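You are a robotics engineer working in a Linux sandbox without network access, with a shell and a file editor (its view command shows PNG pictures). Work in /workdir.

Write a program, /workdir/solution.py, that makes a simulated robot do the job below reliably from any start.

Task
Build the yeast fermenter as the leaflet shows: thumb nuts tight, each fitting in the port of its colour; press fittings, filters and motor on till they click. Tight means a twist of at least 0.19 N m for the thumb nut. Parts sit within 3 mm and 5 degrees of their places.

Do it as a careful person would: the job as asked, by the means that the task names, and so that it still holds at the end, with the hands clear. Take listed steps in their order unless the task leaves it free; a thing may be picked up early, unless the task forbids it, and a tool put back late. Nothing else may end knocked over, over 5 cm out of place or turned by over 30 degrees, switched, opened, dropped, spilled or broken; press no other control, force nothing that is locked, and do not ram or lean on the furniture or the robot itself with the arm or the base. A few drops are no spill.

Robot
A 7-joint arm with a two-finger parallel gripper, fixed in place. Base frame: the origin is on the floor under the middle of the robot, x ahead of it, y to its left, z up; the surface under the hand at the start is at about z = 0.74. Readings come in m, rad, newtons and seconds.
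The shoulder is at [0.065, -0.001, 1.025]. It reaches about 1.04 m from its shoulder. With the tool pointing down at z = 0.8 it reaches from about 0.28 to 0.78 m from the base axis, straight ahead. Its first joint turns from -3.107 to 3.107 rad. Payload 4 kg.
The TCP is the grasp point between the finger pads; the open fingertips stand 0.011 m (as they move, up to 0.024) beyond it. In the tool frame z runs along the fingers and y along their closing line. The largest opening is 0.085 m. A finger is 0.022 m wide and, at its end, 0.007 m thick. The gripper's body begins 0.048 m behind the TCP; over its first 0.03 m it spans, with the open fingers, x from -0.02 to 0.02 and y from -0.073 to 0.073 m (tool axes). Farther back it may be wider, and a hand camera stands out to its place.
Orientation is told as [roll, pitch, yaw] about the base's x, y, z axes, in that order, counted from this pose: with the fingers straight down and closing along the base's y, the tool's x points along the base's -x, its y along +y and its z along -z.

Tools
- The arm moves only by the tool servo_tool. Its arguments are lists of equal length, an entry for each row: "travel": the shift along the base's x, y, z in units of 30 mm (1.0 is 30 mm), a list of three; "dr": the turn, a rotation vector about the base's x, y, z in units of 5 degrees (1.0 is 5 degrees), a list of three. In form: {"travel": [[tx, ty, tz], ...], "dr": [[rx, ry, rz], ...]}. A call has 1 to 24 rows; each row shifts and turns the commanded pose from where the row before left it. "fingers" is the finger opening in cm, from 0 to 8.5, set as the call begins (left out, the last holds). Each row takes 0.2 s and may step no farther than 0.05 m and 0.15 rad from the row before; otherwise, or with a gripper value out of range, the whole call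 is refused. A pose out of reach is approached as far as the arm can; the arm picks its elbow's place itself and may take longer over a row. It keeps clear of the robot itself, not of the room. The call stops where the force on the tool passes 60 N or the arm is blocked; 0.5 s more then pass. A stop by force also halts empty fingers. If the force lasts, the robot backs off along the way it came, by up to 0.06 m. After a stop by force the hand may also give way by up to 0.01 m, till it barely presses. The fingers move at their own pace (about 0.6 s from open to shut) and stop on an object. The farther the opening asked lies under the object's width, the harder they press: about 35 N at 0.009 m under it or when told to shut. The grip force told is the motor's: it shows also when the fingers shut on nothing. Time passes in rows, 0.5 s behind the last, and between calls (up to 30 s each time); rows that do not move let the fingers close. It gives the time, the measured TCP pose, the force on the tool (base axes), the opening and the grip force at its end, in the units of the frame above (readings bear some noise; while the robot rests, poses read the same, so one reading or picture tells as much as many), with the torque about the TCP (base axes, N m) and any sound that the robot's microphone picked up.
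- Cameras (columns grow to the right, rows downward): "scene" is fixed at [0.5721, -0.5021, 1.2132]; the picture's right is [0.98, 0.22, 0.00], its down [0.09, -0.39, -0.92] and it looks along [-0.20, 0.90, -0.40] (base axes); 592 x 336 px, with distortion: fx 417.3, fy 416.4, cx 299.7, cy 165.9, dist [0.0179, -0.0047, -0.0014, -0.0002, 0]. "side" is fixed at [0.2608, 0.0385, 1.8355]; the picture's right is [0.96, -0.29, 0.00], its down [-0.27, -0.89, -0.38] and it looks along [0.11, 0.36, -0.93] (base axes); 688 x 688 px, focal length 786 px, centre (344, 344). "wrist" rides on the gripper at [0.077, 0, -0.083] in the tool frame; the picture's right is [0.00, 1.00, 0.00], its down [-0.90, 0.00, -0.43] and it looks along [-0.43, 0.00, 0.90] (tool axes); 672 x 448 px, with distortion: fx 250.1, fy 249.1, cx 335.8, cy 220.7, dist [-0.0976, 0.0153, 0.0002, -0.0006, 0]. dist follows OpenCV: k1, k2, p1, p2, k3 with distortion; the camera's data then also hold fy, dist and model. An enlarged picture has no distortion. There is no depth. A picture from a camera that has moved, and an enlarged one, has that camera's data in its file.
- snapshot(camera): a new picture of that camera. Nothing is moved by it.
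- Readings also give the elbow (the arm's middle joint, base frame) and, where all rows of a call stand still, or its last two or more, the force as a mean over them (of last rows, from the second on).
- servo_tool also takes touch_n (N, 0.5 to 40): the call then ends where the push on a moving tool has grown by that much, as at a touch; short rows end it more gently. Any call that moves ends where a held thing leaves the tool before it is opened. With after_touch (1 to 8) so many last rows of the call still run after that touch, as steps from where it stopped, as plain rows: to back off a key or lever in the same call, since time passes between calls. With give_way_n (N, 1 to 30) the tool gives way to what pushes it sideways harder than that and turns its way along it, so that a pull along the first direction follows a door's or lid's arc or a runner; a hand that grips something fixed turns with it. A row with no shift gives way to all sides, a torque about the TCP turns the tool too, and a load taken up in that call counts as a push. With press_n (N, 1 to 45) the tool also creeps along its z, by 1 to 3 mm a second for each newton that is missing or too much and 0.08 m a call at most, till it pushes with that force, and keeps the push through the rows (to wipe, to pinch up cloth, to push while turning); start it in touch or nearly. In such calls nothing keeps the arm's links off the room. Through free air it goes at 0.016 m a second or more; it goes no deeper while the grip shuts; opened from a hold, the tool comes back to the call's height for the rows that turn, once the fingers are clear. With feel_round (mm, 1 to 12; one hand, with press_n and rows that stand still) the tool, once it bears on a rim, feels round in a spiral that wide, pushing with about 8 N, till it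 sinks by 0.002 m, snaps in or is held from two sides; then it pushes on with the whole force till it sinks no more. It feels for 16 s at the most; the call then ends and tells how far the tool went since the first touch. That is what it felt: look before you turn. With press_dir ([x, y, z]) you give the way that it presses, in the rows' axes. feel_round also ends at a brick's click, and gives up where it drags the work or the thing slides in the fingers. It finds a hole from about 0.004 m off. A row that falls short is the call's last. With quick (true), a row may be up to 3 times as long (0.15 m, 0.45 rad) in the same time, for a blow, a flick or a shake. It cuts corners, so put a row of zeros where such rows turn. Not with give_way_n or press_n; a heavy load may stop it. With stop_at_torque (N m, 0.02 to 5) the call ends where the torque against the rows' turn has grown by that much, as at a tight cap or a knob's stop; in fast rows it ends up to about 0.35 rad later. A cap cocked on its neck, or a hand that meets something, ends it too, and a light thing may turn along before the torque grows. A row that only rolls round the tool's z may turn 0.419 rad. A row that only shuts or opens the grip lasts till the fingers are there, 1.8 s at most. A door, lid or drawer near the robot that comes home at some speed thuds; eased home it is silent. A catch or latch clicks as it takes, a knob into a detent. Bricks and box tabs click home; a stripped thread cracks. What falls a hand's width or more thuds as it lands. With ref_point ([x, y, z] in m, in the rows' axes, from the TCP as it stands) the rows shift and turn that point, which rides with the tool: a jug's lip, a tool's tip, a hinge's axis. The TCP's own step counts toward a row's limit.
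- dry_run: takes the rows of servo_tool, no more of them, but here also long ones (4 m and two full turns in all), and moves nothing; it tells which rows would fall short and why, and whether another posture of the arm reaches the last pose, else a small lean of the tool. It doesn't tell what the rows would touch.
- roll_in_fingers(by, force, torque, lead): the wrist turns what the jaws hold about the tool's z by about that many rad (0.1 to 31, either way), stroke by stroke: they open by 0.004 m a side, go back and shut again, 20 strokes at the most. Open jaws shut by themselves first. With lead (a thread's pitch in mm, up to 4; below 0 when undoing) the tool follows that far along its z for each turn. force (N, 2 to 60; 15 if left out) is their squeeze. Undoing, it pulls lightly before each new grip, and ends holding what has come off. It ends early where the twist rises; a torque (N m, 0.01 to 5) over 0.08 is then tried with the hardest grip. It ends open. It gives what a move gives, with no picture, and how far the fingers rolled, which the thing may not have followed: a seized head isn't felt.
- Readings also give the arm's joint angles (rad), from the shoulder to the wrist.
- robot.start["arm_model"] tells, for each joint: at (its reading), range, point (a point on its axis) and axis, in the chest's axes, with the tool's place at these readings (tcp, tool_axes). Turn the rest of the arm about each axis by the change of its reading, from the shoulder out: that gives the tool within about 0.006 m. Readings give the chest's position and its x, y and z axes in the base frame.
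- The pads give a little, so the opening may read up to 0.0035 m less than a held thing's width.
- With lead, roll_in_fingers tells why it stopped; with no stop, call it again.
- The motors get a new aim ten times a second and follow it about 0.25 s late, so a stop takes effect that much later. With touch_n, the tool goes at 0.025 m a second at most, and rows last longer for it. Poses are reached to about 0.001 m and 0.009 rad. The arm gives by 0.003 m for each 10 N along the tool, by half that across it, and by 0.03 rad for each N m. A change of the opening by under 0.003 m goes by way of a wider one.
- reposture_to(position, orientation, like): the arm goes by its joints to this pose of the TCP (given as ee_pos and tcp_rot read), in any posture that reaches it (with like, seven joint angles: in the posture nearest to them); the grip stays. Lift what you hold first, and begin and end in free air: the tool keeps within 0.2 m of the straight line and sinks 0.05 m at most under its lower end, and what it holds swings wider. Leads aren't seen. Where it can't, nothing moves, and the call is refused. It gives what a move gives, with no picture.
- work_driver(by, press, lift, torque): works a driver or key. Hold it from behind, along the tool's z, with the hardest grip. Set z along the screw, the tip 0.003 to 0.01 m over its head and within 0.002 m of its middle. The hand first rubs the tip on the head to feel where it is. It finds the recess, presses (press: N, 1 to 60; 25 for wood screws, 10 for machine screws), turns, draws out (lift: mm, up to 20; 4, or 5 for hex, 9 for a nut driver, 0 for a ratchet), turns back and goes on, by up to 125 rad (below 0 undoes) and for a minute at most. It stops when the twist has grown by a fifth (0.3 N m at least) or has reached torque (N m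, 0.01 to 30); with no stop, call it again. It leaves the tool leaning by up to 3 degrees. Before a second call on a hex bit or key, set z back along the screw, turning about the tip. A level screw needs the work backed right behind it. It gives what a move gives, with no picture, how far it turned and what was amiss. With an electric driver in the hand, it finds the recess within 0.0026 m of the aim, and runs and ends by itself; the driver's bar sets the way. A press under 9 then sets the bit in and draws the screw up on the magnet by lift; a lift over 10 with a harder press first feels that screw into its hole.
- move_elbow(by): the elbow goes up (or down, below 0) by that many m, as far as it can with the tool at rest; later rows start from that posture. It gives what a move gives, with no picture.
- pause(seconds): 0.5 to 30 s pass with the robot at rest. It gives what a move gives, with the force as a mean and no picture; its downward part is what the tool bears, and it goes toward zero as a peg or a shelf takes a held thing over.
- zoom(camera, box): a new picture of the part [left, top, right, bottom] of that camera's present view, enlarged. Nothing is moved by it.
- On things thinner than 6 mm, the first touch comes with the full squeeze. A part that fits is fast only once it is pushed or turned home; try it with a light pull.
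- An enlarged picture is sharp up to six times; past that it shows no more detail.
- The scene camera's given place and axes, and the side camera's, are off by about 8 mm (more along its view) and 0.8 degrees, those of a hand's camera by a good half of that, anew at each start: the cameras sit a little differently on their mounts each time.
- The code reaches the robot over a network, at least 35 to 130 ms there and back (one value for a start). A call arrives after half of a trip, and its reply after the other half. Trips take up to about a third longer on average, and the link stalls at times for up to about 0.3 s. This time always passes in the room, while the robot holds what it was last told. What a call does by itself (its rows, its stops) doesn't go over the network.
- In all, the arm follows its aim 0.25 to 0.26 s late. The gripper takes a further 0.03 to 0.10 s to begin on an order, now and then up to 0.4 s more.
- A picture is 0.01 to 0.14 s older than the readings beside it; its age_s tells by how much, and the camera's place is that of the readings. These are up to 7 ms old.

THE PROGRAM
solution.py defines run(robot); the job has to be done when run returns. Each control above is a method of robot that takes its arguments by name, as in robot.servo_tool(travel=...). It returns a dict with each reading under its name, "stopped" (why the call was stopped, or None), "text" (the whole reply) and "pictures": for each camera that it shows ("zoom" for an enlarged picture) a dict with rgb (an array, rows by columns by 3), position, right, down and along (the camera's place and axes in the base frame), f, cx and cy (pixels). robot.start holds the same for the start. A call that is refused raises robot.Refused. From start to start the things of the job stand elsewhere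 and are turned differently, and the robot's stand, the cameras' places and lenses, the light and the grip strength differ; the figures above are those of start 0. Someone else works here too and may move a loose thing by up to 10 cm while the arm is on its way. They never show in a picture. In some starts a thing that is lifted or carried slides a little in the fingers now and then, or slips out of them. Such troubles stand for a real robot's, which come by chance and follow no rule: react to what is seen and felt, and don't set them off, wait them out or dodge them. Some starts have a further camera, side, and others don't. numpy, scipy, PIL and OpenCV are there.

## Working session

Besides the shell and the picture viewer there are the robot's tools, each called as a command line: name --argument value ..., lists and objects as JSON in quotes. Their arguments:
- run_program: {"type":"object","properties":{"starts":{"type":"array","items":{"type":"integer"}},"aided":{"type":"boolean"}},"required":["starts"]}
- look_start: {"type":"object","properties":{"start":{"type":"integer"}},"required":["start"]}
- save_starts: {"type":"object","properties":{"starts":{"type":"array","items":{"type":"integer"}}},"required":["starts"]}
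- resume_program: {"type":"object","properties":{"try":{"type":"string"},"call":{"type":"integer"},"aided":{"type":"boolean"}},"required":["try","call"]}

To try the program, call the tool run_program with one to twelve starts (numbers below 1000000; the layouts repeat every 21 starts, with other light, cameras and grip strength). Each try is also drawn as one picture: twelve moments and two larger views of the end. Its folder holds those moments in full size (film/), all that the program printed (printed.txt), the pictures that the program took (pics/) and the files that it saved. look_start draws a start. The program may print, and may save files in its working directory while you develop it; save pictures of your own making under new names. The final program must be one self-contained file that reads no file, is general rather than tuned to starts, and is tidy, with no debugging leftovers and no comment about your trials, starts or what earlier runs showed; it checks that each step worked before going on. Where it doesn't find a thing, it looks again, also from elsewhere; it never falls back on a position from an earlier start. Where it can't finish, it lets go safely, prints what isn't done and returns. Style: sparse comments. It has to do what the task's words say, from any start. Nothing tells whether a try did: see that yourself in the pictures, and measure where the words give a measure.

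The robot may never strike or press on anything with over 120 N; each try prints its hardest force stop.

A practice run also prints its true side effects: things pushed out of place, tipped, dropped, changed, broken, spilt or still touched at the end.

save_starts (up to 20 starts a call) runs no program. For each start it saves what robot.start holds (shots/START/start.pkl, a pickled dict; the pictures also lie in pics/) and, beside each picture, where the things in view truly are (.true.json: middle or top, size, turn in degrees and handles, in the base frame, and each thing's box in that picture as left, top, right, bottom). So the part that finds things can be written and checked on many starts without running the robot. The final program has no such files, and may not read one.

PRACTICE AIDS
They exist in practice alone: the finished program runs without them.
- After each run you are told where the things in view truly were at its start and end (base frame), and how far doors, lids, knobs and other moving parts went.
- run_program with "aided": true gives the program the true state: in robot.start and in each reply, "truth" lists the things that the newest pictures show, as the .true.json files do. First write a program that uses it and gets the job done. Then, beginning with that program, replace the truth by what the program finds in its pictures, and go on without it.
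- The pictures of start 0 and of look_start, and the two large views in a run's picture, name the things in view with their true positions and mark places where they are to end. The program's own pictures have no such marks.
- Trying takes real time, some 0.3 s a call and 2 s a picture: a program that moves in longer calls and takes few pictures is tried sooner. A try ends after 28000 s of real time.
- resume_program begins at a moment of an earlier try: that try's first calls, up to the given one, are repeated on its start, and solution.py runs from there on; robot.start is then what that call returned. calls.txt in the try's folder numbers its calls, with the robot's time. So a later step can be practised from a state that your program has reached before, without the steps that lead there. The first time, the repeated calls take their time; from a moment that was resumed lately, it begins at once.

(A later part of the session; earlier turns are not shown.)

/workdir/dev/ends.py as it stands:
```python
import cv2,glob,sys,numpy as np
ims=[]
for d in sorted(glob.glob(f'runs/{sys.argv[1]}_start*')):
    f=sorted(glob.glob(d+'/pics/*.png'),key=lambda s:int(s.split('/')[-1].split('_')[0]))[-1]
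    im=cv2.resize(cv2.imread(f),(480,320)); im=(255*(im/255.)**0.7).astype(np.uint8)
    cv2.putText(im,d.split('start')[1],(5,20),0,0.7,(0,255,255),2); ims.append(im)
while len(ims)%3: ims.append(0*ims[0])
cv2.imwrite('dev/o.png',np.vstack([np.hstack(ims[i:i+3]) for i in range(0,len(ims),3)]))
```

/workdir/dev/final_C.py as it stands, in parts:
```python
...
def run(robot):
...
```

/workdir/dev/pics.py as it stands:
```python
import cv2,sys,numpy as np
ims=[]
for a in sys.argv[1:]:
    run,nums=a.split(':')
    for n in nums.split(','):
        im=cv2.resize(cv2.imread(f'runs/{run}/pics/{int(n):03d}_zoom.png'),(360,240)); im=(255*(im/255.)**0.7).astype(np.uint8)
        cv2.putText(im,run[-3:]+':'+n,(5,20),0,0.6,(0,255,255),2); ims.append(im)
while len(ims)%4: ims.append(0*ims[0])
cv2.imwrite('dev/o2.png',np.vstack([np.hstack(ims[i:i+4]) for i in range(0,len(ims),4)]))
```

run_program --starts '[163,164,165,166,167,168,169,170,171,172,173,174]'

```text
start 163: the program ran to its end; ended at 1400 s after 482 calls; force stops 0; side effects: none; picture: runs/032_start163/film.png
truly, at the start (base frame, m): stirrer shaft middle [0.622, 0.178, 0.811], turned -68.0 degrees; impeller middle [0.491, 0.063, 0.755], turned -36.0 degrees; impeller middle [0.556, 0.016, 0.755], turned -36.0 degrees; spacer sleeve middle [0.604, -0.02, 0.762], turned -36.0 degrees; glass cylinder middle [0.356, 0.498, 0.8], turned 56.0 degrees; baffle cage middle [0.212, 0.663, 0.79], turned 134.0 degrees; rim gasket middle [0.03, 0.517, 0.746], turned 113.0 degrees; head plate middle [0.207, 0.37, 0.754], turned -33.0 degrees; thumb nut middle [0.577, 0.386, 0.748], turned -135.0 degrees; thumb nut middle [0.54, 0.235, 0.748], turned 73.0 degrees; thumb nut middle [0.498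, -0.06, 0.748], turned -148.0 degrees; acidity probe middle [0.657, 0.35, 0.829], turned -33.0 degrees; oxygen probe middle [0.699, 0.323, 0.829], turned -33.0 degrees; temperature probe middle [0.741, 0.296, 0.829], turned -33.0 degrees; sparger tube middle [0.783, 0.268, 0.829], turned -33.0 degrees; condenser middle [0.643, 0.127, 0.792], turned -68.0 degrees
truly, at the end (base frame, m): stirrer shaft middle [0.453, 0.325, 0.837], turned -39.0 degrees; impeller middle [0.453, 0.325, 0.853], turned 14.0 degrees; impeller middle [0.452, 0.326, 0.811], turned 15.0 degrees; spacer sleeve middle [0.453, 0.325, 0.832], turned 20.0 degrees; glass cylinder middle [0.454, 0.326, 0.822], turned 41.0 degrees; baffle cage middle [0.454, 0.326, 0.82], turned 136.0 degrees; rim gasket middle [0.454, 0.326, 0.879], turned 84.0 degrees; head plate middle [0.461, 0.334, 0.899], turned -45.0 degrees; thumb nut middle [0.38, 0.352, 0.901], turned -106.0 degrees; thumb nut middle [0.507, 0.38, 0.901], turned 105.0 degrees; thumb nut middle [0.479, 0.253, 0.901], turned -110.0 degrees; acidity probe middle [0.414, 0.316, 0.87], turned -33.0 degrees; oxygen probe middle [0.491, 0.336, 0.87], turned -77.0 degrees; temperature probe middle [0.463, 0.365, 0.87], turned -18.0 degrees; sparger tube middle [0.424, 0.354, 0.87], turned -3.0 degrees; condenser middle [0.481, 0.298, 0.923], turned -38.0 degrees
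The fermenter is built.

start 164: the program ran to its end; ended at 1342 s after 424 calls; force stops 0; side effects: none; picture: runs/032_start164/film.png
truly, at the start (base frame, m): stirrer shaft middle [0.451, 0.261, 0.811], turned -28.0 degrees; impeller middle [0.346, 0.195, 0.755], turned -37.0 degrees; impeller middle [0.41, 0.147, 0.755], turned -37.0 degrees; spacer sleeve middle [0.458, 0.111, 0.762], turned -37.0 degrees; glass cylinder middle [0.298, 0.657, 0.8], turned -144.0 degrees; baffle cage middle [0.147, 0.721, 0.79], turned 134.0 degrees; rim gasket middle [-0.039, 0.673, 0.746], turned -110.0 degrees; head plate middle [0.11, 0.506, 0.754], turned -30.0 degrees; thumb nut middle [0.495, 0.507, 0.748], turned 148.0 degrees; thumb nut middle [0.234, 0.562, 0.748], turned 29.0 degrees; thumb nut middle [0.199, 0.363, 0.748], turned -83.0 degrees; acidity probe middle [0.63, 0.392, 0.829], turned -49.0 degrees; oxygen probe middle [0.663, 0.354, 0.829], turned -49.0 degrees; temperature probe middle [0.696, 0.317, 0.829], turned -49.0 degrees; sparger tube middle [0.729, 0.279, 0.829], turned -49.0 degrees; condenser middle [0.499, 0.236, 0.792], turned -28.0 degrees
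truly, at the end (base frame, m): stirrer shaft middle [0.347, 0.431, 0.837], turned 2.0 degrees; impeller middle [0.347, 0.431, 0.853], turned -45.0 degrees; impeller middle [0.347, 0.431, 0.811], turned 14.0 degrees; spacer sleeve middle [0.347, 0.432, 0.832], turned 32.0 degrees; glass cylinder middle [0.347, 0.431, 0.822], turned 170.0 degrees; baffle cage middle [0.348, 0.431, 0.82], turned -135.0 degrees; rim gasket middle [0.346, 0.432, 0.879], turned 175.0 degrees; head plate middle [0.355, 0.44, 0.899], turned -45.0 degrees; thumb nut middle [0.373, 0.359, 0.901], turned 133.0 degrees; thumb nut middle [0.401, 0.486, 0.901], turned -98.0 degrees; thumb nut middle [0.274, 0.458, 0.901], turned -111.0 degrees; acidity probe middle [0.308, 0.421, 0.87], turned -49.0 degrees; oxygen probe middle [0.385, 0.442, 0.87], turned -94.0 degrees; temperature probe middle [0.357, 0.47, 0.87], turned -19.0 degrees; sparger tube middle [0.318, 0.46, 0.87], turned -48.0 degrees; condenser middle [0.375, 0.404, 0.923], turned -12.0 degrees
The fermenter is built.

start 165: the program ran to its end; ended at 1335 s after 427 calls; force stops 0; side effects: none; picture: runs/032_start165/film.png
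truly, at the start (base frame, m): stirrer shaft middle [0.482, -0.148, 0.811], turned -65.0 degrees; impeller middle [0.372, -0.099, 0.755], turned -89.0 degrees; impeller middle [0.373, -0.179, 0.755], turned -89.0 degrees; spacer sleeve middle [0.373, -0.239, 0.762], turned -89.0 degrees; glass cylinder middle [0.564, 0.281, 0.8], turned 106.0 degrees; baffle cage middle [0.569, 0.453, 0.79], turned 134.0 degrees; rim gasket middle [0.32, 0.51, 0.746], turned -123.0 degrees; head plate middle [0.386, 0.291, 0.754], turned -86.0 degrees; thumb nut middle [0.375, 0.048, 0.748], turned 162.0 degrees; thumb nut middle [0.286, -0.179, 0.748], turned -75.0 degrees; thumb nut middle [0.267, 0.32, 0.748], turned -102.0 degrees; acidity probe middle [0.619, -0.131, 0.829], turned -86.0 degrees; oxygen probe middle [0.623, -0.181, 0.829], turned -86.0 degrees; temperature probe middle [0.626, -0.231, 0.829], turned -86.0 degrees; sparger tube middle [0.629, -0.281, 0.829], turned -86.0 degrees; condenser middle [0.505, -0.198, 0.792], turned -65.0 degrees
truly, at the end (base frame, m): impeller middle [0.5, 0.06, 0.811], turned -24.0 degrees; spacer sleeve middle [0.5, 0.06, 0.832], turned -46.0 degrees; glass cylinder middle [0.501, 0.06, 0.822], turned 78.0 degrees; baffle cage middle [0.501, 0.06, 0.82], turned 179.0 degrees; rim gasket middle [0.501, 0.06, 0.879], turned -167.0 degrees; head plate middle [0.512, 0.06, 0.899], turned -90.0 degrees; thumb nut middle [0.577, 0.06, 0.901], turned -73.0 degrees; thumb nut middle [0.467, -0.01, 0.901], turned -72.0 degrees; thumb nut middle [0.468, 0.13, 0.901], turned -157.0 degrees; acidity probe middle [0.465, 0.08, 0.87], turned -72.0 degrees; oxygen probe middle [0.535, 0.04, 0.87], turned -117.0 degrees; temperature probe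 middle [0.535, 0.08, 0.87], turned -42.0 degrees; sparger tube middle [0.5, 0.1, 0.87], turned 63.0 degrees; condenser middle [0.5, 0.02, 0.923], turned -35.0 degrees; port stopper middle [0.465, 0.04, 0.903], turned 25.0 degrees; air filter middle [0.5, 0.1, 0.959], turned -44.0 degrees
The fermenter is built.

start 166: the program ran to its end; ended at 1326 s after 414 calls; force stops 0; side effects: none; picture: runs/032_start166/film.png
truly, at the start (base frame, m): stirrer shaft middle [0.49, 0.219, 0.811], turned -47.0 degrees; impeller middle [0.445, 0.113, 0.755], turned -41.0 degrees; impeller middle [0.506, 0.061, 0.755], turned -41.0 degrees; spacer sleeve middle [0.551, 0.022, 0.762], turned -41.0 degrees; glass cylinder middle [0.318, 0.562, 0.8], turned -60.0 degrees; baffle cage middle [0.171, 0.691, 0.79], turned 149.0 degrees; rim gasket middle [0.038, 0.558, 0.746], turned -35.0 degrees; head plate middle [0.178, 0.426, 0.754], turned -58.0 degrees; thumb nut middle [0.272, 0.25, 0.748], turned -110.0 degrees; thumb nut middle [0.274, 0.317, 0.748], turned -149.0 degrees; thumb nut middle [0.467, -0.02, 0.748], turned -122.0 degrees; acidity probe middle [0.614, 0.274, 0.829], turned -44.0 degrees; oxygen probe middle [0.649, 0.239, 0.829], turned -44.0 degrees; temperature probe middle [0.685, 0.204, 0.829], turned -44.0 degrees; sparger tube middle [0.721, 0.169, 0.829], turned -44.0 degrees; condenser middle [0.527, 0.179, 0.792], turned -47.0 degrees
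truly, at the end (base frame, m): stirrer shaft middle [0.417, 0.361, 0.837], turned -32.0 degrees; impeller middle [0.417, 0.361, 0.853], turned 15.0 degrees; impeller middle [0.417, 0.36, 0.811], turned 17.0 degrees; spacer sleeve middle [0.417, 0.36, 0.832], turned 17.0 degrees; glass cylinder middle [0.417, 0.361, 0.822], turned -74.0 degrees; baffle cage middle [0.417, 0.361, 0.82], turned 45.0 degrees; rim gasket middle [0.418, 0.361, 0.879], turned -64.0 degrees; head plate middle [0.425, 0.369, 0.899], turned -45.0 degrees; thumb nut middle [0.345, 0.387, 0.901], turned -123.0 degrees; thumb nut middle [0.472, 0.415, 0.901], turned 19.0 degrees; thumb nut middle [0.444, 0.288, 0.901], turned -84.0 degrees; acidity probe middle [0.378, 0.35, 0.87], turned -44.0 degrees; oxygen probe middle [0.456, 0.371, 0.87], turned -74.0 degrees; temperature probe middle [0.427, 0.4, 0.87], turned 1.0 degrees; sparger tube middle [0.389, 0.389, 0.87], turned -73.0 degrees; condenser middle [0.445, 0.333, 0.923], turned -16.0 degrees
The fermenter is built.

start 167: the program ran to its end; ended at 1394 s after 484 calls; force stops 0; side effects: none; picture: runs/032_start167/film.png
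truly, at the start (base frame, m): stirrer shaft middle [0.485, 0.319, 0.811], turned -35.0 degrees; impeller middle [0.319, 0.263, 0.755], turned -44.0 degrees; impeller middle [0.376, 0.208, 0.755], turned -44.0 degrees; spacer sleeve middle [0.42, 0.167, 0.762], turned -44.0 degrees; glass cylinder middle [0.262, 0.671, 0.8], turned -103.0 degrees; baffle cage middle [0.124, 0.779, 0.79], turned 136.0 degrees; rim gasket middle [-0.009, 0.688, 0.746], turned 145.0 degrees; head plate middle [0.153, 0.521, 0.754], turned -45.0 degrees; thumb nut middle [0.29, 0.336, 0.748], turned -52.0 degrees; thumb nut middle [0.056, 0.585, 0.748], turned 114.0 degrees; thumb nut middle [0.553, 0.491, 0.748], turned 175.0 degrees; acidity probe middle [0.658, 0.383, 0.829], turned -61.0 degrees; oxygen probe middle [0.682, 0.339, 0.829], turned -61.0 degrees; temperature probe middle [0.706, 0.295, 0.829], turned -61.0 degrees; sparger tube middle [0.73, 0.252, 0.829], turned -61.0 degrees; condenser middle [0.53, 0.287, 0.792], turned -35.0 degrees
truly, at the end (base frame, m): stirrer shaft middle [0.382, 0.467, 0.837], turned -5.0 degrees; impeller middle [0.382, 0.467, 0.853], turned -45.0 degrees; impeller middle [0.382, 0.467, 0.811], turned -44.0 degrees; spacer sleeve middle [0.382, 0.467, 0.832], turned 18.0 degrees; glass cylinder middle [0.382, 0.467, 0.822], turned -102.0 degrees; baffle cage middle [0.383, 0.468, 0.82], turned 45.0 degrees; rim gasket middle [0.382, 0.466, 0.879], turned 116.0 degrees; head plate middle [0.39, 0.475, 0.899], turned -45.0 degrees; thumb nut middle [0.31, 0.493, 0.901], turned -120.0 degrees; thumb nut middle [0.436, 0.521, 0.901], turned -31.0 degrees; thumb nut middle [0.408, 0.395, 0.901], turned 173.0 degrees; acidity probe middle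 [0.343, 0.457, 0.87], turned -58.0 degrees; oxygen probe middle [0.421, 0.478, 0.87], turned -106.0 degrees; temperature probe middle [0.392, 0.506, 0.87], turned -32.0 degrees; sparger tube middle [0.354, 0.495, 0.87], turned -47.0 degrees; condenser middle [0.41, 0.439, 0.923], turned -21.0 degrees
The fermenter is built.

start 168: the program ran to its end; ended at 1430 s after 479 calls; force stops 0; side effects: none; picture: runs/032_start168/film.png
truly, at the start (base frame, m): stirrer shaft middle [0.497, 0.311, 0.811], turned -17.0 degrees; impeller middle [0.44, 0.197, 0.755], turned -40.0 degrees; impeller middle [0.502, 0.146, 0.755], turned -40.0 degrees; spacer sleeve middle [0.548, 0.108, 0.762], turned -40.0 degrees; glass cylinder middle [0.264, 0.624, 0.8], turned 78.0 degrees; baffle cage middle [0.12, 0.773, 0.79], turned -152.0 degrees; rim gasket middle [-0.019, 0.613, 0.746], turned 8.0 degrees; head plate middle [0.129, 0.486, 0.754], turned -45.0 degrees; thumb nut middle [0.381, 0.279, 0.748], turned 121.0 degrees; thumb nut middle [0.218, 0.37, 0.748], turned -42.0 degrees; thumb nut middle [0.052, 0.401, 0.748], turned -41.0 degrees; acidity probe middle [0.57, 0.494, 0.829], turned -44.0 degrees; oxygen probe middle [0.606, 0.459, 0.829], turned -44.0 degrees; temperature probe middle [0.642, 0.424, 0.829], turned -44.0 degrees; sparger tube middle [0.677, 0.389, 0.829], turned -44.0 degrees; condenser middle [0.549, 0.294, 0.792], turned -17.0 degrees
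truly, at the end (base frame, m): stirrer shaft middle [0.347, 0.431, 0.837], turned 12.0 degrees; impeller middle [0.347, 0.432, 0.853], turned -46.0 degrees; impeller middle [0.346, 0.431, 0.811], turned 15.0 degrees; spacer sleeve middle [0.347, 0.432, 0.832], turned 27.0 degrees; glass cylinder middle [0.348, 0.432, 0.822], turned 51.0 degrees; baffle cage middle [0.348, 0.432, 0.82], turned -135.0 degrees; rim gasket middle [0.348, 0.432, 0.879], turned -20.0 degrees; head plate middle [0.354, 0.44, 0.899], turned -45.0 degrees; thumb nut middle [0.274, 0.458, 0.901], turned -161.0 degrees; thumb nut middle [0.401, 0.486, 0.901], turned 123.0 degrees; thumb nut middle [0.373, 0.359, 0.901], turned -95.0 degrees; acidity probe middle [0.308, 0.422, 0.87], turned -47.0 degrees; oxygen probe middle [0.385, 0.442, 0.87], turned -104.0 degrees; temperature probe middle [0.357, 0.471, 0.87], turned -14.0 degrees; sparger tube middle [0.318, 0.46, 0.87], turned 91.0 degrees; condenser middle [0.375, 0.404, 0.923], turned -2.0 degrees
Trying the cage again: the arm stopped on its way: stopped in row 8: the held thing left the tool; the commanded pose is now the measured one.
The fermenter is built.

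start 169: the program ran to its end; ended at 1360 s after 426 calls; force stops 0; side effects: none; picture: runs/032_start169/film.png
truly, at the start (base frame, m): stirrer shaft middle [0.462, -0.113, 0.811], turned -69.0 degrees; impeller middle [0.358, -0.106, 0.755], turned -88.0 degrees; impeller middle [0.36, -0.186, 0.755], turned -88.0 degrees; spacer sleeve middle [0.362, -0.246, 0.762], turned -88.0 degrees; glass cylinder middle [0.585, 0.28, 0.8], turned -90.0 degrees; baffle cage middle [0.608, 0.469, 0.79], turned -13.0 degrees; rim gasket middle [0.353, 0.457, 0.746], turned 58.0 degrees; head plate middle [0.373, 0.261, 0.754], turned -86.0 degrees; thumb nut middle [0.306, 0.022, 0.748], turned 24.0 degrees; thumb nut middle [0.348, -0.028, 0.748], turned 156.0 degrees; thumb nut middle [0.361, 0.112, 0.748], turned -157.0 degrees; acidity probe middle [0.658, -0.188, 0.829], turned -112.0 degrees; oxygen probe middle [0.639, -0.234, 0.829], turned -112.0 degrees; temperature probe middle [0.621, -0.28, 0.829], turned -112.0 degrees; sparger tube middle [0.602, -0.327, 0.829], turned -112.0 degrees; condenser middle [0.481, -0.165, 0.792], turned -69.0 degrees
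truly, at the end (base frame, m): stirrer shaft middle [0.5, 0.06, 0.837], turned -40.0 degrees; impeller middle [0.501, 0.06, 0.853], turned -90.0 degrees; impeller middle [0.5, 0.06, 0.811], turned -30.0 degrees; spacer sleeve middle [0.5, 0.06, 0.832], turned -42.0 degrees; glass cylinder middle [0.5, 0.06, 0.822], turned -122.0 degrees; baffle cage middle [0.5, 0.061, 0.82], turned 179.0 degrees; rim gasket middle [0.499, 0.059, 0.879], turned -18.0 degrees; head plate middle [0.511, 0.061, 0.899], turned -90.0 degrees; thumb nut middle [0.468, -0.01, 0.901], turned 47.0 degrees; thumb nut middle [0.468, 0.13, 0.901], turned -145.0 degrees; thumb nut middle [0.577, 0.06, 0.901], turned -9.0 degrees; acidity probe middle [0.465, 0.081, 0.87], turned -112.0 degrees; oxygen probe middle [0.534, 0.041, 0.87], turned -157.0 degrees; temperature probe middle [0.534, 0.081, 0.87], turned -67.0 degrees; sparger tube middle [0.5, 0.101, 0.87], turned 38.0 degrees; condenser middle [0.5, 0.021, 0.923], turned -54.0 degrees
The fermenter is built.

start 170: the program ran to its end; ended at 1360 s after 431 calls; force stops 0; side effects: none; picture: runs/032_start170/film.png
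truly, at the start (base frame, m): stirrer shaft middle [0.542, 0.279, 0.811], turned -37.0 degrees; impeller middle [0.466, 0.202, 0.755], turned -45.0 degrees; impeller middle [0.523, 0.146, 0.755], turned -45.0 degrees; spacer sleeve middle [0.565, 0.103, 0.762], turned -45.0 degrees; glass cylinder middle [0.345, 0.643, 0.8], turned 135.0 degrees; baffle cage middle [0.223, 0.732, 0.79], turned -56.0 degrees; rim gasket middle [0.069, 0.622, 0.746], turned -46.0 degrees; head plate middle [0.223, 0.485, 0.754], turned -39.0 degrees; thumb nut middle [0.378, 0.154, 0.748], turned 79.0 degrees; thumb nut middle [0.373, 0.543, 0.748], turned 50.0 degrees; thumb nut middle [0.381, 0.236, 0.748], turned -78.0 degrees; acidity probe middle [0.624, 0.366, 0.829], turned -44.0 degrees; oxygen probe middle [0.66, 0.331, 0.829], turned -44.0 degrees; temperature probe middle [0.696, 0.296, 0.829], turned -44.0 degrees; sparger tube middle [0.732, 0.261, 0.829], turned -44.0 degrees; condenser middle [0.586, 0.246, 0.792], turned -37.0 degrees
truly, at the end (base frame, m): stirrer shaft middle [0.453, 0.396, 0.837], turned -21.0 degrees; impeller middle [0.453, 0.396, 0.853], turned -45.0 degrees; impeller middle [0.452, 0.396, 0.811], turned -46.0 degrees; spacer sleeve middle [0.453, 0.396, 0.832], turned 40.0 degrees; glass cylinder middle [0.454, 0.397, 0.822], turned 89.0 degrees; baffle cage middle [0.453, 0.397, 0.82], turned 134.0 degrees; rim gasket middle [0.453, 0.397, 0.879], turned -107.0 degrees; head plate middle [0.461, 0.405, 0.899], turned -45.0 degrees; thumb nut middle [0.479, 0.324, 0.901], turned 51.0 degrees; thumb nut middle [0.38, 0.422, 0.901], turned 3.0 degrees; thumb nut middle [0.507, 0.45, 0.901], turned -123.0 degrees; acidity probe middle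 [0.414, 0.386, 0.87], turned -44.0 degrees; oxygen probe middle [0.492, 0.407, 0.87], turned -91.0 degrees; temperature probe middle [0.463, 0.435, 0.87], turned -29.0 degrees; sparger tube middle [0.425, 0.425, 0.87], turned -15.0 degrees; condenser middle [0.481, 0.368, 0.923], turned -22.0 degrees
The fermenter is built.

start 171: the program ran to its end; ended at 1351 s after 424 calls; force stops 0; side effects: none; picture: runs/032_start171/film.png
truly, at the start (base frame, m): stirrer shaft middle [0.461, 0.245, 0.811], turned -46.0 degrees; impeller middle [0.35, 0.211, 0.755], turned -56.0 degrees; impeller middle [0.395, 0.145, 0.755], turned -56.0 degrees; spacer sleeve middle [0.429, 0.095, 0.762], turned -56.0 degrees; glass cylinder middle [0.239, 0.625, 0.8], turned -123.0 degrees; baffle cage middle [0.07, 0.691, 0.79], turned -122.0 degrees; rim gasket middle [-0.093, 0.596, 0.746], turned 88.0 degrees; head plate middle [0.122, 0.504, 0.754], turned -45.0 degrees; thumb nut middle [0.293, 0.285, 0.748], turned 146.0 degrees; thumb nut middle [0.189, 0.375, 0.748], turned -175.0 degrees; thumb nut middle [0.111, 0.355, 0.748], turned -134.0 degrees; acidity probe middle [0.562, 0.347, 0.829], turned -45.0 degrees; oxygen probe middle [0.598, 0.312, 0.829], turned -45.0 degrees; temperature probe middle [0.633, 0.277, 0.829], turned -45.0 degrees; sparger tube middle [0.669, 0.242, 0.829], turned -45.0 degrees; condenser middle [0.5, 0.206, 0.792], turned -46.0 degrees
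truly, at the end (base frame, m): stirrer shaft middle [0.347, 0.431, 0.837], turned -15.0 degrees; impeller middle [0.346, 0.431, 0.853], turned -45.0 degrees; impeller middle [0.347, 0.431, 0.811], turned -45.0 degrees; spacer sleeve middle [0.347, 0.431, 0.832], turned 20.0 degrees; glass cylinder middle [0.346, 0.431, 0.822], turned -154.0 degrees; baffle cage middle [0.347, 0.433, 0.82], turned 135.0 degrees; rim gasket middle [0.346, 0.431, 0.879], turned 12.0 degrees; head plate middle [0.355, 0.44, 0.899], turned -45.0 degrees; thumb nut middle [0.373, 0.359, 0.901], turned -169.0 degrees; thumb nut middle [0.401, 0.486, 0.901], turned 61.0 degrees; thumb nut middle [0.274, 0.458, 0.901], turned -159.0 degrees; acidity probe middle [0.308, 0.422, 0.87], turned -30.0 degrees; oxygen probe middle [0.385, 0.442, 0.87], turned -90.0 degrees; temperature probe middle [0.357, 0.471, 0.87], turned 0.0 degrees; sparger tube middle [0.318, 0.46, 0.87], turned 46.0 degrees; condenser middle [0.375, 0.404, 0.923], turned -31.0 degrees
The fermenter is built.

start 172: the program ran to its end; ended at 1393 s after 419 calls; force stops 0; side effects: none; picture: runs/032_start172/film.png
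truly, at the start (base frame, m): stirrer shaft middle [0.548, 0.219, 0.811], turned -45.0 degrees; impeller middle [0.46, 0.085, 0.755], turned -43.0 degrees; impeller middle [0.518, 0.031, 0.755], turned -43.0 degrees; spacer sleeve middle [0.562, -0.01, 0.762], turned -43.0 degrees; glass cylinder middle [0.332, 0.566, 0.8], turned -21.0 degrees; baffle cage middle [0.197, 0.666, 0.79], turned -123.0 degrees; rim gasket middle [0.059, 0.502, 0.746], turned 140.0 degrees; head plate middle [0.222, 0.381, 0.754], turned -46.0 degrees; thumb nut middle [0.358, 0.224, 0.748], turned 51.0 degrees; thumb nut middle [0.416, 0.164, 0.748], turned 44.0 degrees; thumb nut middle [0.363, 0.143, 0.748], turned -121.0 degrees; acidity probe middle [0.685, 0.21, 0.829], turned -47.0 degrees; oxygen probe middle [0.719, 0.174, 0.829], turned -47.0 degrees; temperature probe middle [0.753, 0.137, 0.829], turned -47.0 degrees; sparger tube middle [0.788, 0.101, 0.829], turned -47.0 degrees; condenser middle [0.587, 0.18, 0.792], turned -45.0 degrees
truly, at the end (base frame, m): stirrer shaft middle [0.453, 0.325, 0.837], turned -30.0 degrees; impeller middle [0.453, 0.326, 0.853], turned 14.0 degrees; impeller middle [0.453, 0.325, 0.811], turned 15.0 degrees; spacer sleeve middle [0.453, 0.325, 0.832], turned 4.0 degrees; glass cylinder middle [0.453, 0.325, 0.822], turned -36.0 degrees; baffle cage middle [0.453, 0.327, 0.82], turned 135.0 degrees; rim gasket middle [0.453, 0.326, 0.879], turned 111.0 degrees; head plate middle [0.461, 0.334, 0.899], turned -45.0 degrees; thumb nut middle [0.38, 0.352, 0.901], turned -8.0 degrees; thumb nut middle [0.507, 0.38, 0.901], turned -13.0 degrees; thumb nut middle [0.479, 0.253, 0.901], turned -122.0 degrees; acidity probe middle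 [0.415, 0.315, 0.87], turned -32.0 degrees; oxygen probe middle [0.492, 0.336, 0.87], turned -76.0 degrees; temperature probe middle [0.464, 0.364, 0.87], turned -17.0 degrees; sparger tube middle [0.425, 0.354, 0.87], turned -32.0 degrees; condenser middle [0.481, 0.297, 0.923], turned -15.0 degrees
The fermenter is built.

start 173: the program ran to its end; ended at 1356 s after 425 calls; force stops 0; side effects: none; picture: runs/032_start173/film.png
truly, at the start (base frame, m): stirrer shaft middle [0.479, -0.315, 0.811], turned -93.0 degrees; impeller middle [0.376, -0.275, 0.755], turned -89.0 degrees; impeller middle [0.378, -0.355, 0.755], turned -89.0 degrees; spacer sleeve middle [0.379, -0.415, 0.762], turned -89.0 degrees; glass cylinder middle [0.573, 0.094, 0.8], turned 77.0 degrees; baffle cage middle [0.579, 0.269, 0.79], turned 66.0 degrees; rim gasket middle [0.395, 0.332, 0.746], turned -32.0 degrees; head plate middle [0.368, 0.131, 0.754], turned -98.0 degrees; thumb nut middle [0.303, -0.04, 0.748], turned -101.0 degrees; thumb nut middle [0.285, -0.355, 0.748], turned -56.0 degrees; thumb nut middle [0.331, -0.144, 0.748], turned -2.0 degrees; acidity probe middle [0.58, -0.289, 0.829], turned -85.0 degrees; oxygen probe middle [0.584, -0.339, 0.829], turned -85.0 degrees; temperature probe middle [0.588, -0.389, 0.829], turned -85.0 degrees; sparger tube middle [0.593, -0.439, 0.829], turned -85.0 degrees; condenser middle [0.476, -0.37, 0.792], turned -93.0 degrees
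truly, at the end (base frame, m): stirrer shaft middle [0.5, -0.09, 0.837], turned -77.0 degrees; impeller middle [0.5, -0.089, 0.811], turned -29.0 degrees; spacer sleeve middle [0.5, -0.089, 0.832], turned -31.0 degrees; glass cylinder middle [0.5, -0.09, 0.822], turned 59.0 degrees; baffle cage middle [0.5, -0.089, 0.82], turned 91.0 degrees; rim gasket middle [0.5, -0.089, 0.879], turned -93.0 degrees; head plate middle [0.511, -0.09, 0.899], turned -90.0 degrees; thumb nut middle [0.467, -0.16, 0.901], turned -134.0 degrees; thumb nut middle [0.467, -0.02, 0.901], turned 7.0 degrees; thumb nut middle [0.577, -0.09, 0.901], turned -97.0 degrees; acidity probe middle [0.465, -0.07, 0.87], turned -71.0 degrees; oxygen probe middle [0.535, -0.11, 0.87], turned -116.0 degrees; temperature probe middle [0.535, -0.07, 0.87], turned -40.0 degrees; sparger tube middle [0.5, -0.05, 0.87], turned 80.0 degrees; condenser middle [0.5, -0.13, 0.923], turned -48.0 degrees; port stopper middle [0.465, -0.11, 0.903], turned 74.0 degrees
The fermenter is built.

start 174: the program ran to its end; ended at 1356 s after 416 calls; force stops 0; side effects: none; picture: runs/032_start174/film.png
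truly, at the start (base frame, m): stirrer shaft middle [0.43, 0.286, 0.811], turned -47.0 degrees; impeller middle [0.305, 0.266, 0.755], turned -54.0 degrees; impeller middle [0.351, 0.201, 0.755], turned -54.0 degrees; spacer sleeve middle [0.386, 0.152, 0.762], turned -54.0 degrees; glass cylinder middle [0.222, 0.641, 0.8], turned 55.0 degrees; baffle cage middle [0.14, 0.766, 0.79], turned 43.0 degrees; rim gasket middle [-0.016, 0.609, 0.746], turned 135.0 degrees; head plate middle [0.119, 0.503, 0.754], turned -39.0 degrees; thumb nut middle [0.092, 0.359, 0.748], turned -86.0 degrees; thumb nut middle [0.231, 0.319, 0.748], turned 151.0 degrees; thumb nut middle [0.193, 0.368, 0.748], turned 83.0 degrees; acidity probe middle [0.632, 0.392, 0.829], turned -76.0 degrees; oxygen probe middle [0.644, 0.343, 0.829], turned -76.0 degrees; temperature probe middle [0.656, 0.295, 0.829], turned -76.0 degrees; sparger tube middle [0.669, 0.247, 0.829], turned -76.0 degrees; condenser middle [0.467, 0.245, 0.792], turned -47.0 degrees
truly, at the end (base frame, m): stirrer shaft middle [0.347, 0.431, 0.837], turned -33.0 degrees; impeller middle [0.347, 0.432, 0.811], turned -45.0 degrees; impeller middle [0.346, 0.432, 0.853], turned -46.0 degrees; spacer sleeve middle [0.347, 0.432, 0.832], turned 29.0 degrees; glass cylinder middle [0.347, 0.431, 0.822], turned 24.0 degrees; baffle cage middle [0.347, 0.432, 0.82], turned -46.0 degrees; rim gasket middle [0.347, 0.432, 0.879], turned 85.0 degrees; head plate middle [0.354, 0.439, 0.899], turned -45.0 degrees; thumb nut middle [0.373, 0.359, 0.901], turned -146.0 degrees; thumb nut middle [0.274, 0.458, 0.901], turned 86.0 degrees; thumb nut middle [0.401, 0.486, 0.901], turned -38.0 degrees; acidity probe middle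 [0.307, 0.421, 0.87], turned -75.0 degrees; oxygen probe middle [0.385, 0.442, 0.87], turned -118.0 degrees; temperature probe middle [0.356, 0.47, 0.87], turned -61.0 degrees; sparger tube middle [0.318, 0.459, 0.87], turned 8.0 degrees; condenser middle [0.374, 0.403, 0.923], turned -32.0 degrees
The fermenter is built.
```

```bash
cd /workdir && python3 dev/ends.py 032 && for s in 165 173; do ls runs/032_start$s/pics | grep zoom.png | cut -d_ -f1 | sed -n '36,60p' | tr '\n' ' '; echo; done
python3 - <<'E'
import glob,subprocess
a=[]
for s in (165,173):
    n=sorted(int(f.split('/')[-1].split('_')[0]) for f in glob.glob(f'runs/032_start{s}/pics/*_zoom.png'))
    a.append(f'032_start{s}:'+','.join(map(str,n[37:39]+n[44:50])))
subprocess.run(['python3','dev/pics.py',*a])
for d in sorted(glob.glob('runs/032_*')):
    n=sorted(int(f.split('/')[-1].split('_')[0]) for f in glob.glob(d+'/pics/*_zoom.png'))
    s=set(n); pairs=[k for k in n if k+1 in s]
    starts=[k for k in pairs if not any(0<k-j<8 for j in pairs) and sum(0<=j-k<30 for j in pairs)>=7]
    print(d[5:], [(k,[j for j in n if j<k][-4:]) for k in starts if k>10])
E
```

```text
113 117 125 131 134 141 151 152 156 164 171 172 174 183 190 194 200 207 209 217 223 227 233 240 246 
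117 120 129 137 140 147 148 156 157 161 169 176 177 179 187 200 202 209 215 217 224 230 233 241 248 
032_start163 [(211, [201, 203, 205, 207])]
032_start164 []
032_start165 []
032_start166 []
032_start167 []
032_start168 [(174, [148, 158, 159, 163])]
032_start169 []
032_start170 []
032_start171 [(15, [])]
032_start172 []
032_start173 []
032_start174 []
```

View /workdir/dev/o.png

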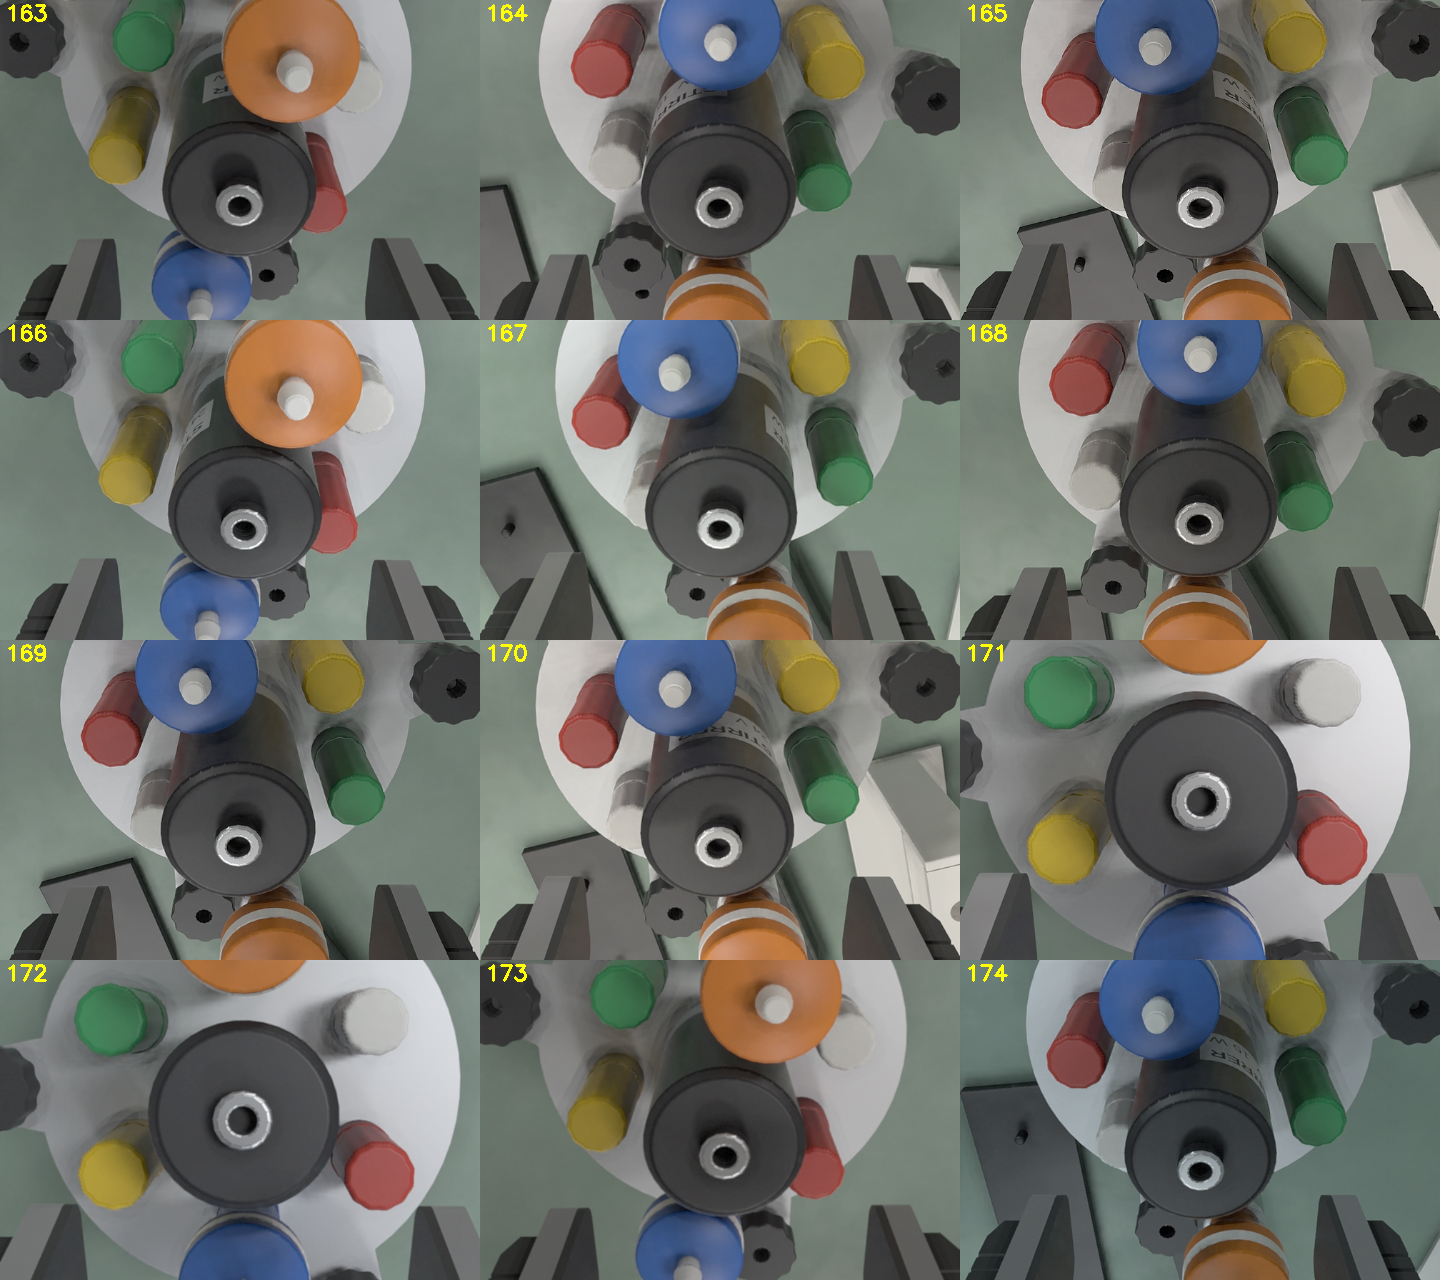

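View /workdir/dev/o2.png

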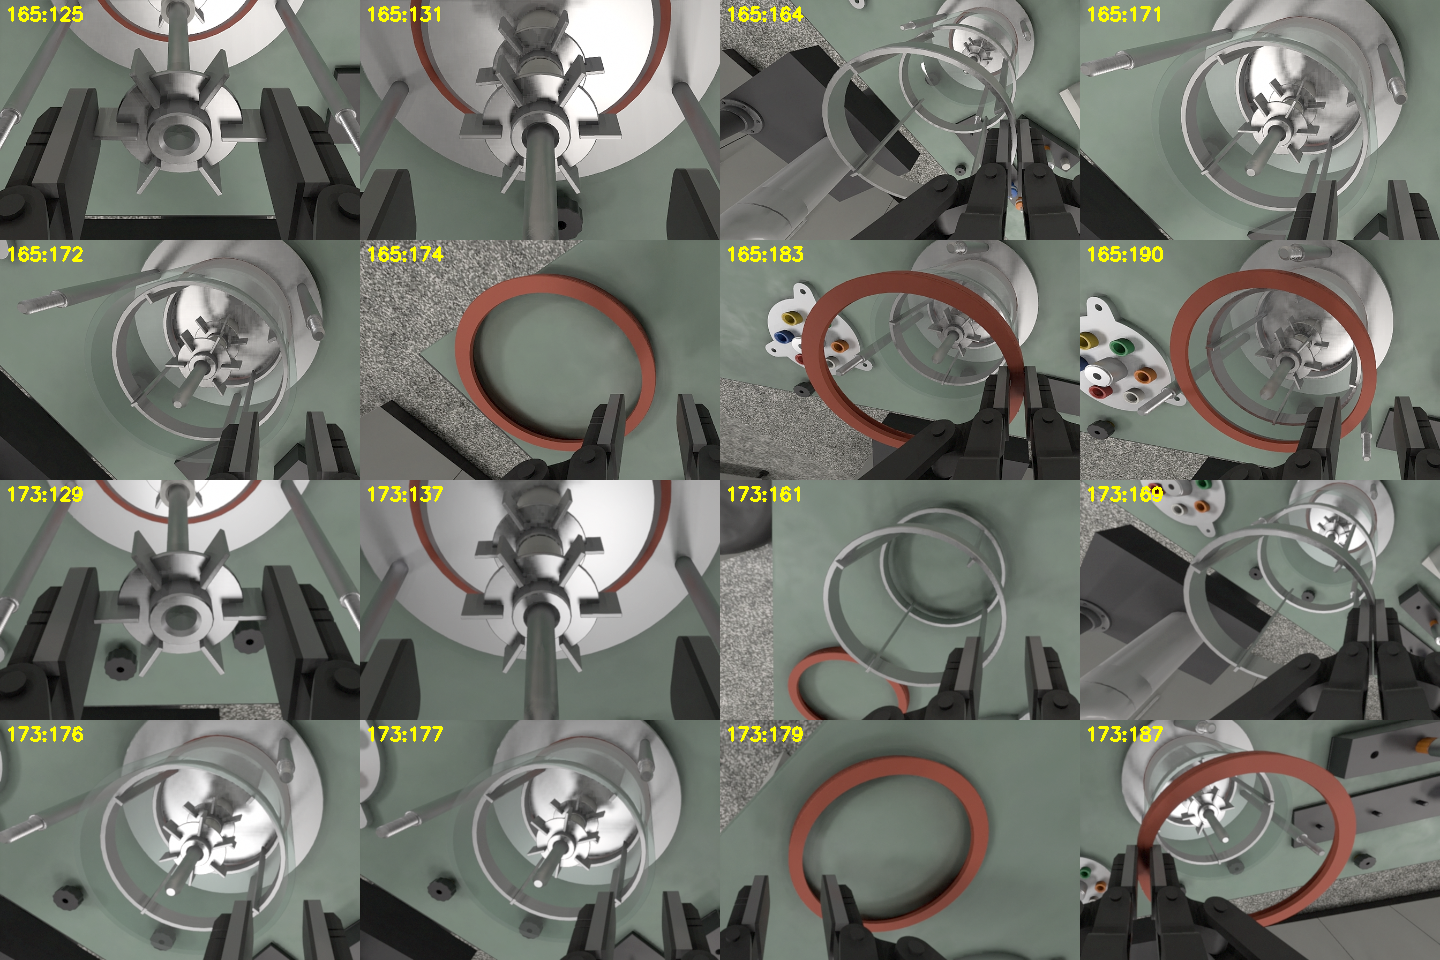

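```bash
cd /workdir && cmp solution.py dev/final_C.py && ls runs/032_start167/pics | grep zoom.png | cut -d_ -f1 | sed -n '27,200p' | tr '\n' ' '; grep -n roll_in runs/032_start167/calls.txt | sed -n '1p;$p'; grep -c roll_in runs/032_start167/calls.txt; grep -c move_elbow runs/032_start167/calls.txt
```

```text
063 066 074 081 084 092 098 102 109 116 120 127 133 136 143 155 156 159 169 175 180 186 190 197 198 200 209 224 227 234 240 243 250 256 261 267 274 280 287 294 297 304 311 313 321 328 337 347 357 364 371 378 384 390 397 399 401 403 409 415 417 423 429 431 437 442 444 451 457 460 467 472 474 481 487 489 497 503 505 512 517 520 527 535 291:291 561.5 s roll_in_fingers
344:344 1129.3 s roll_in_fingers
12
4
```

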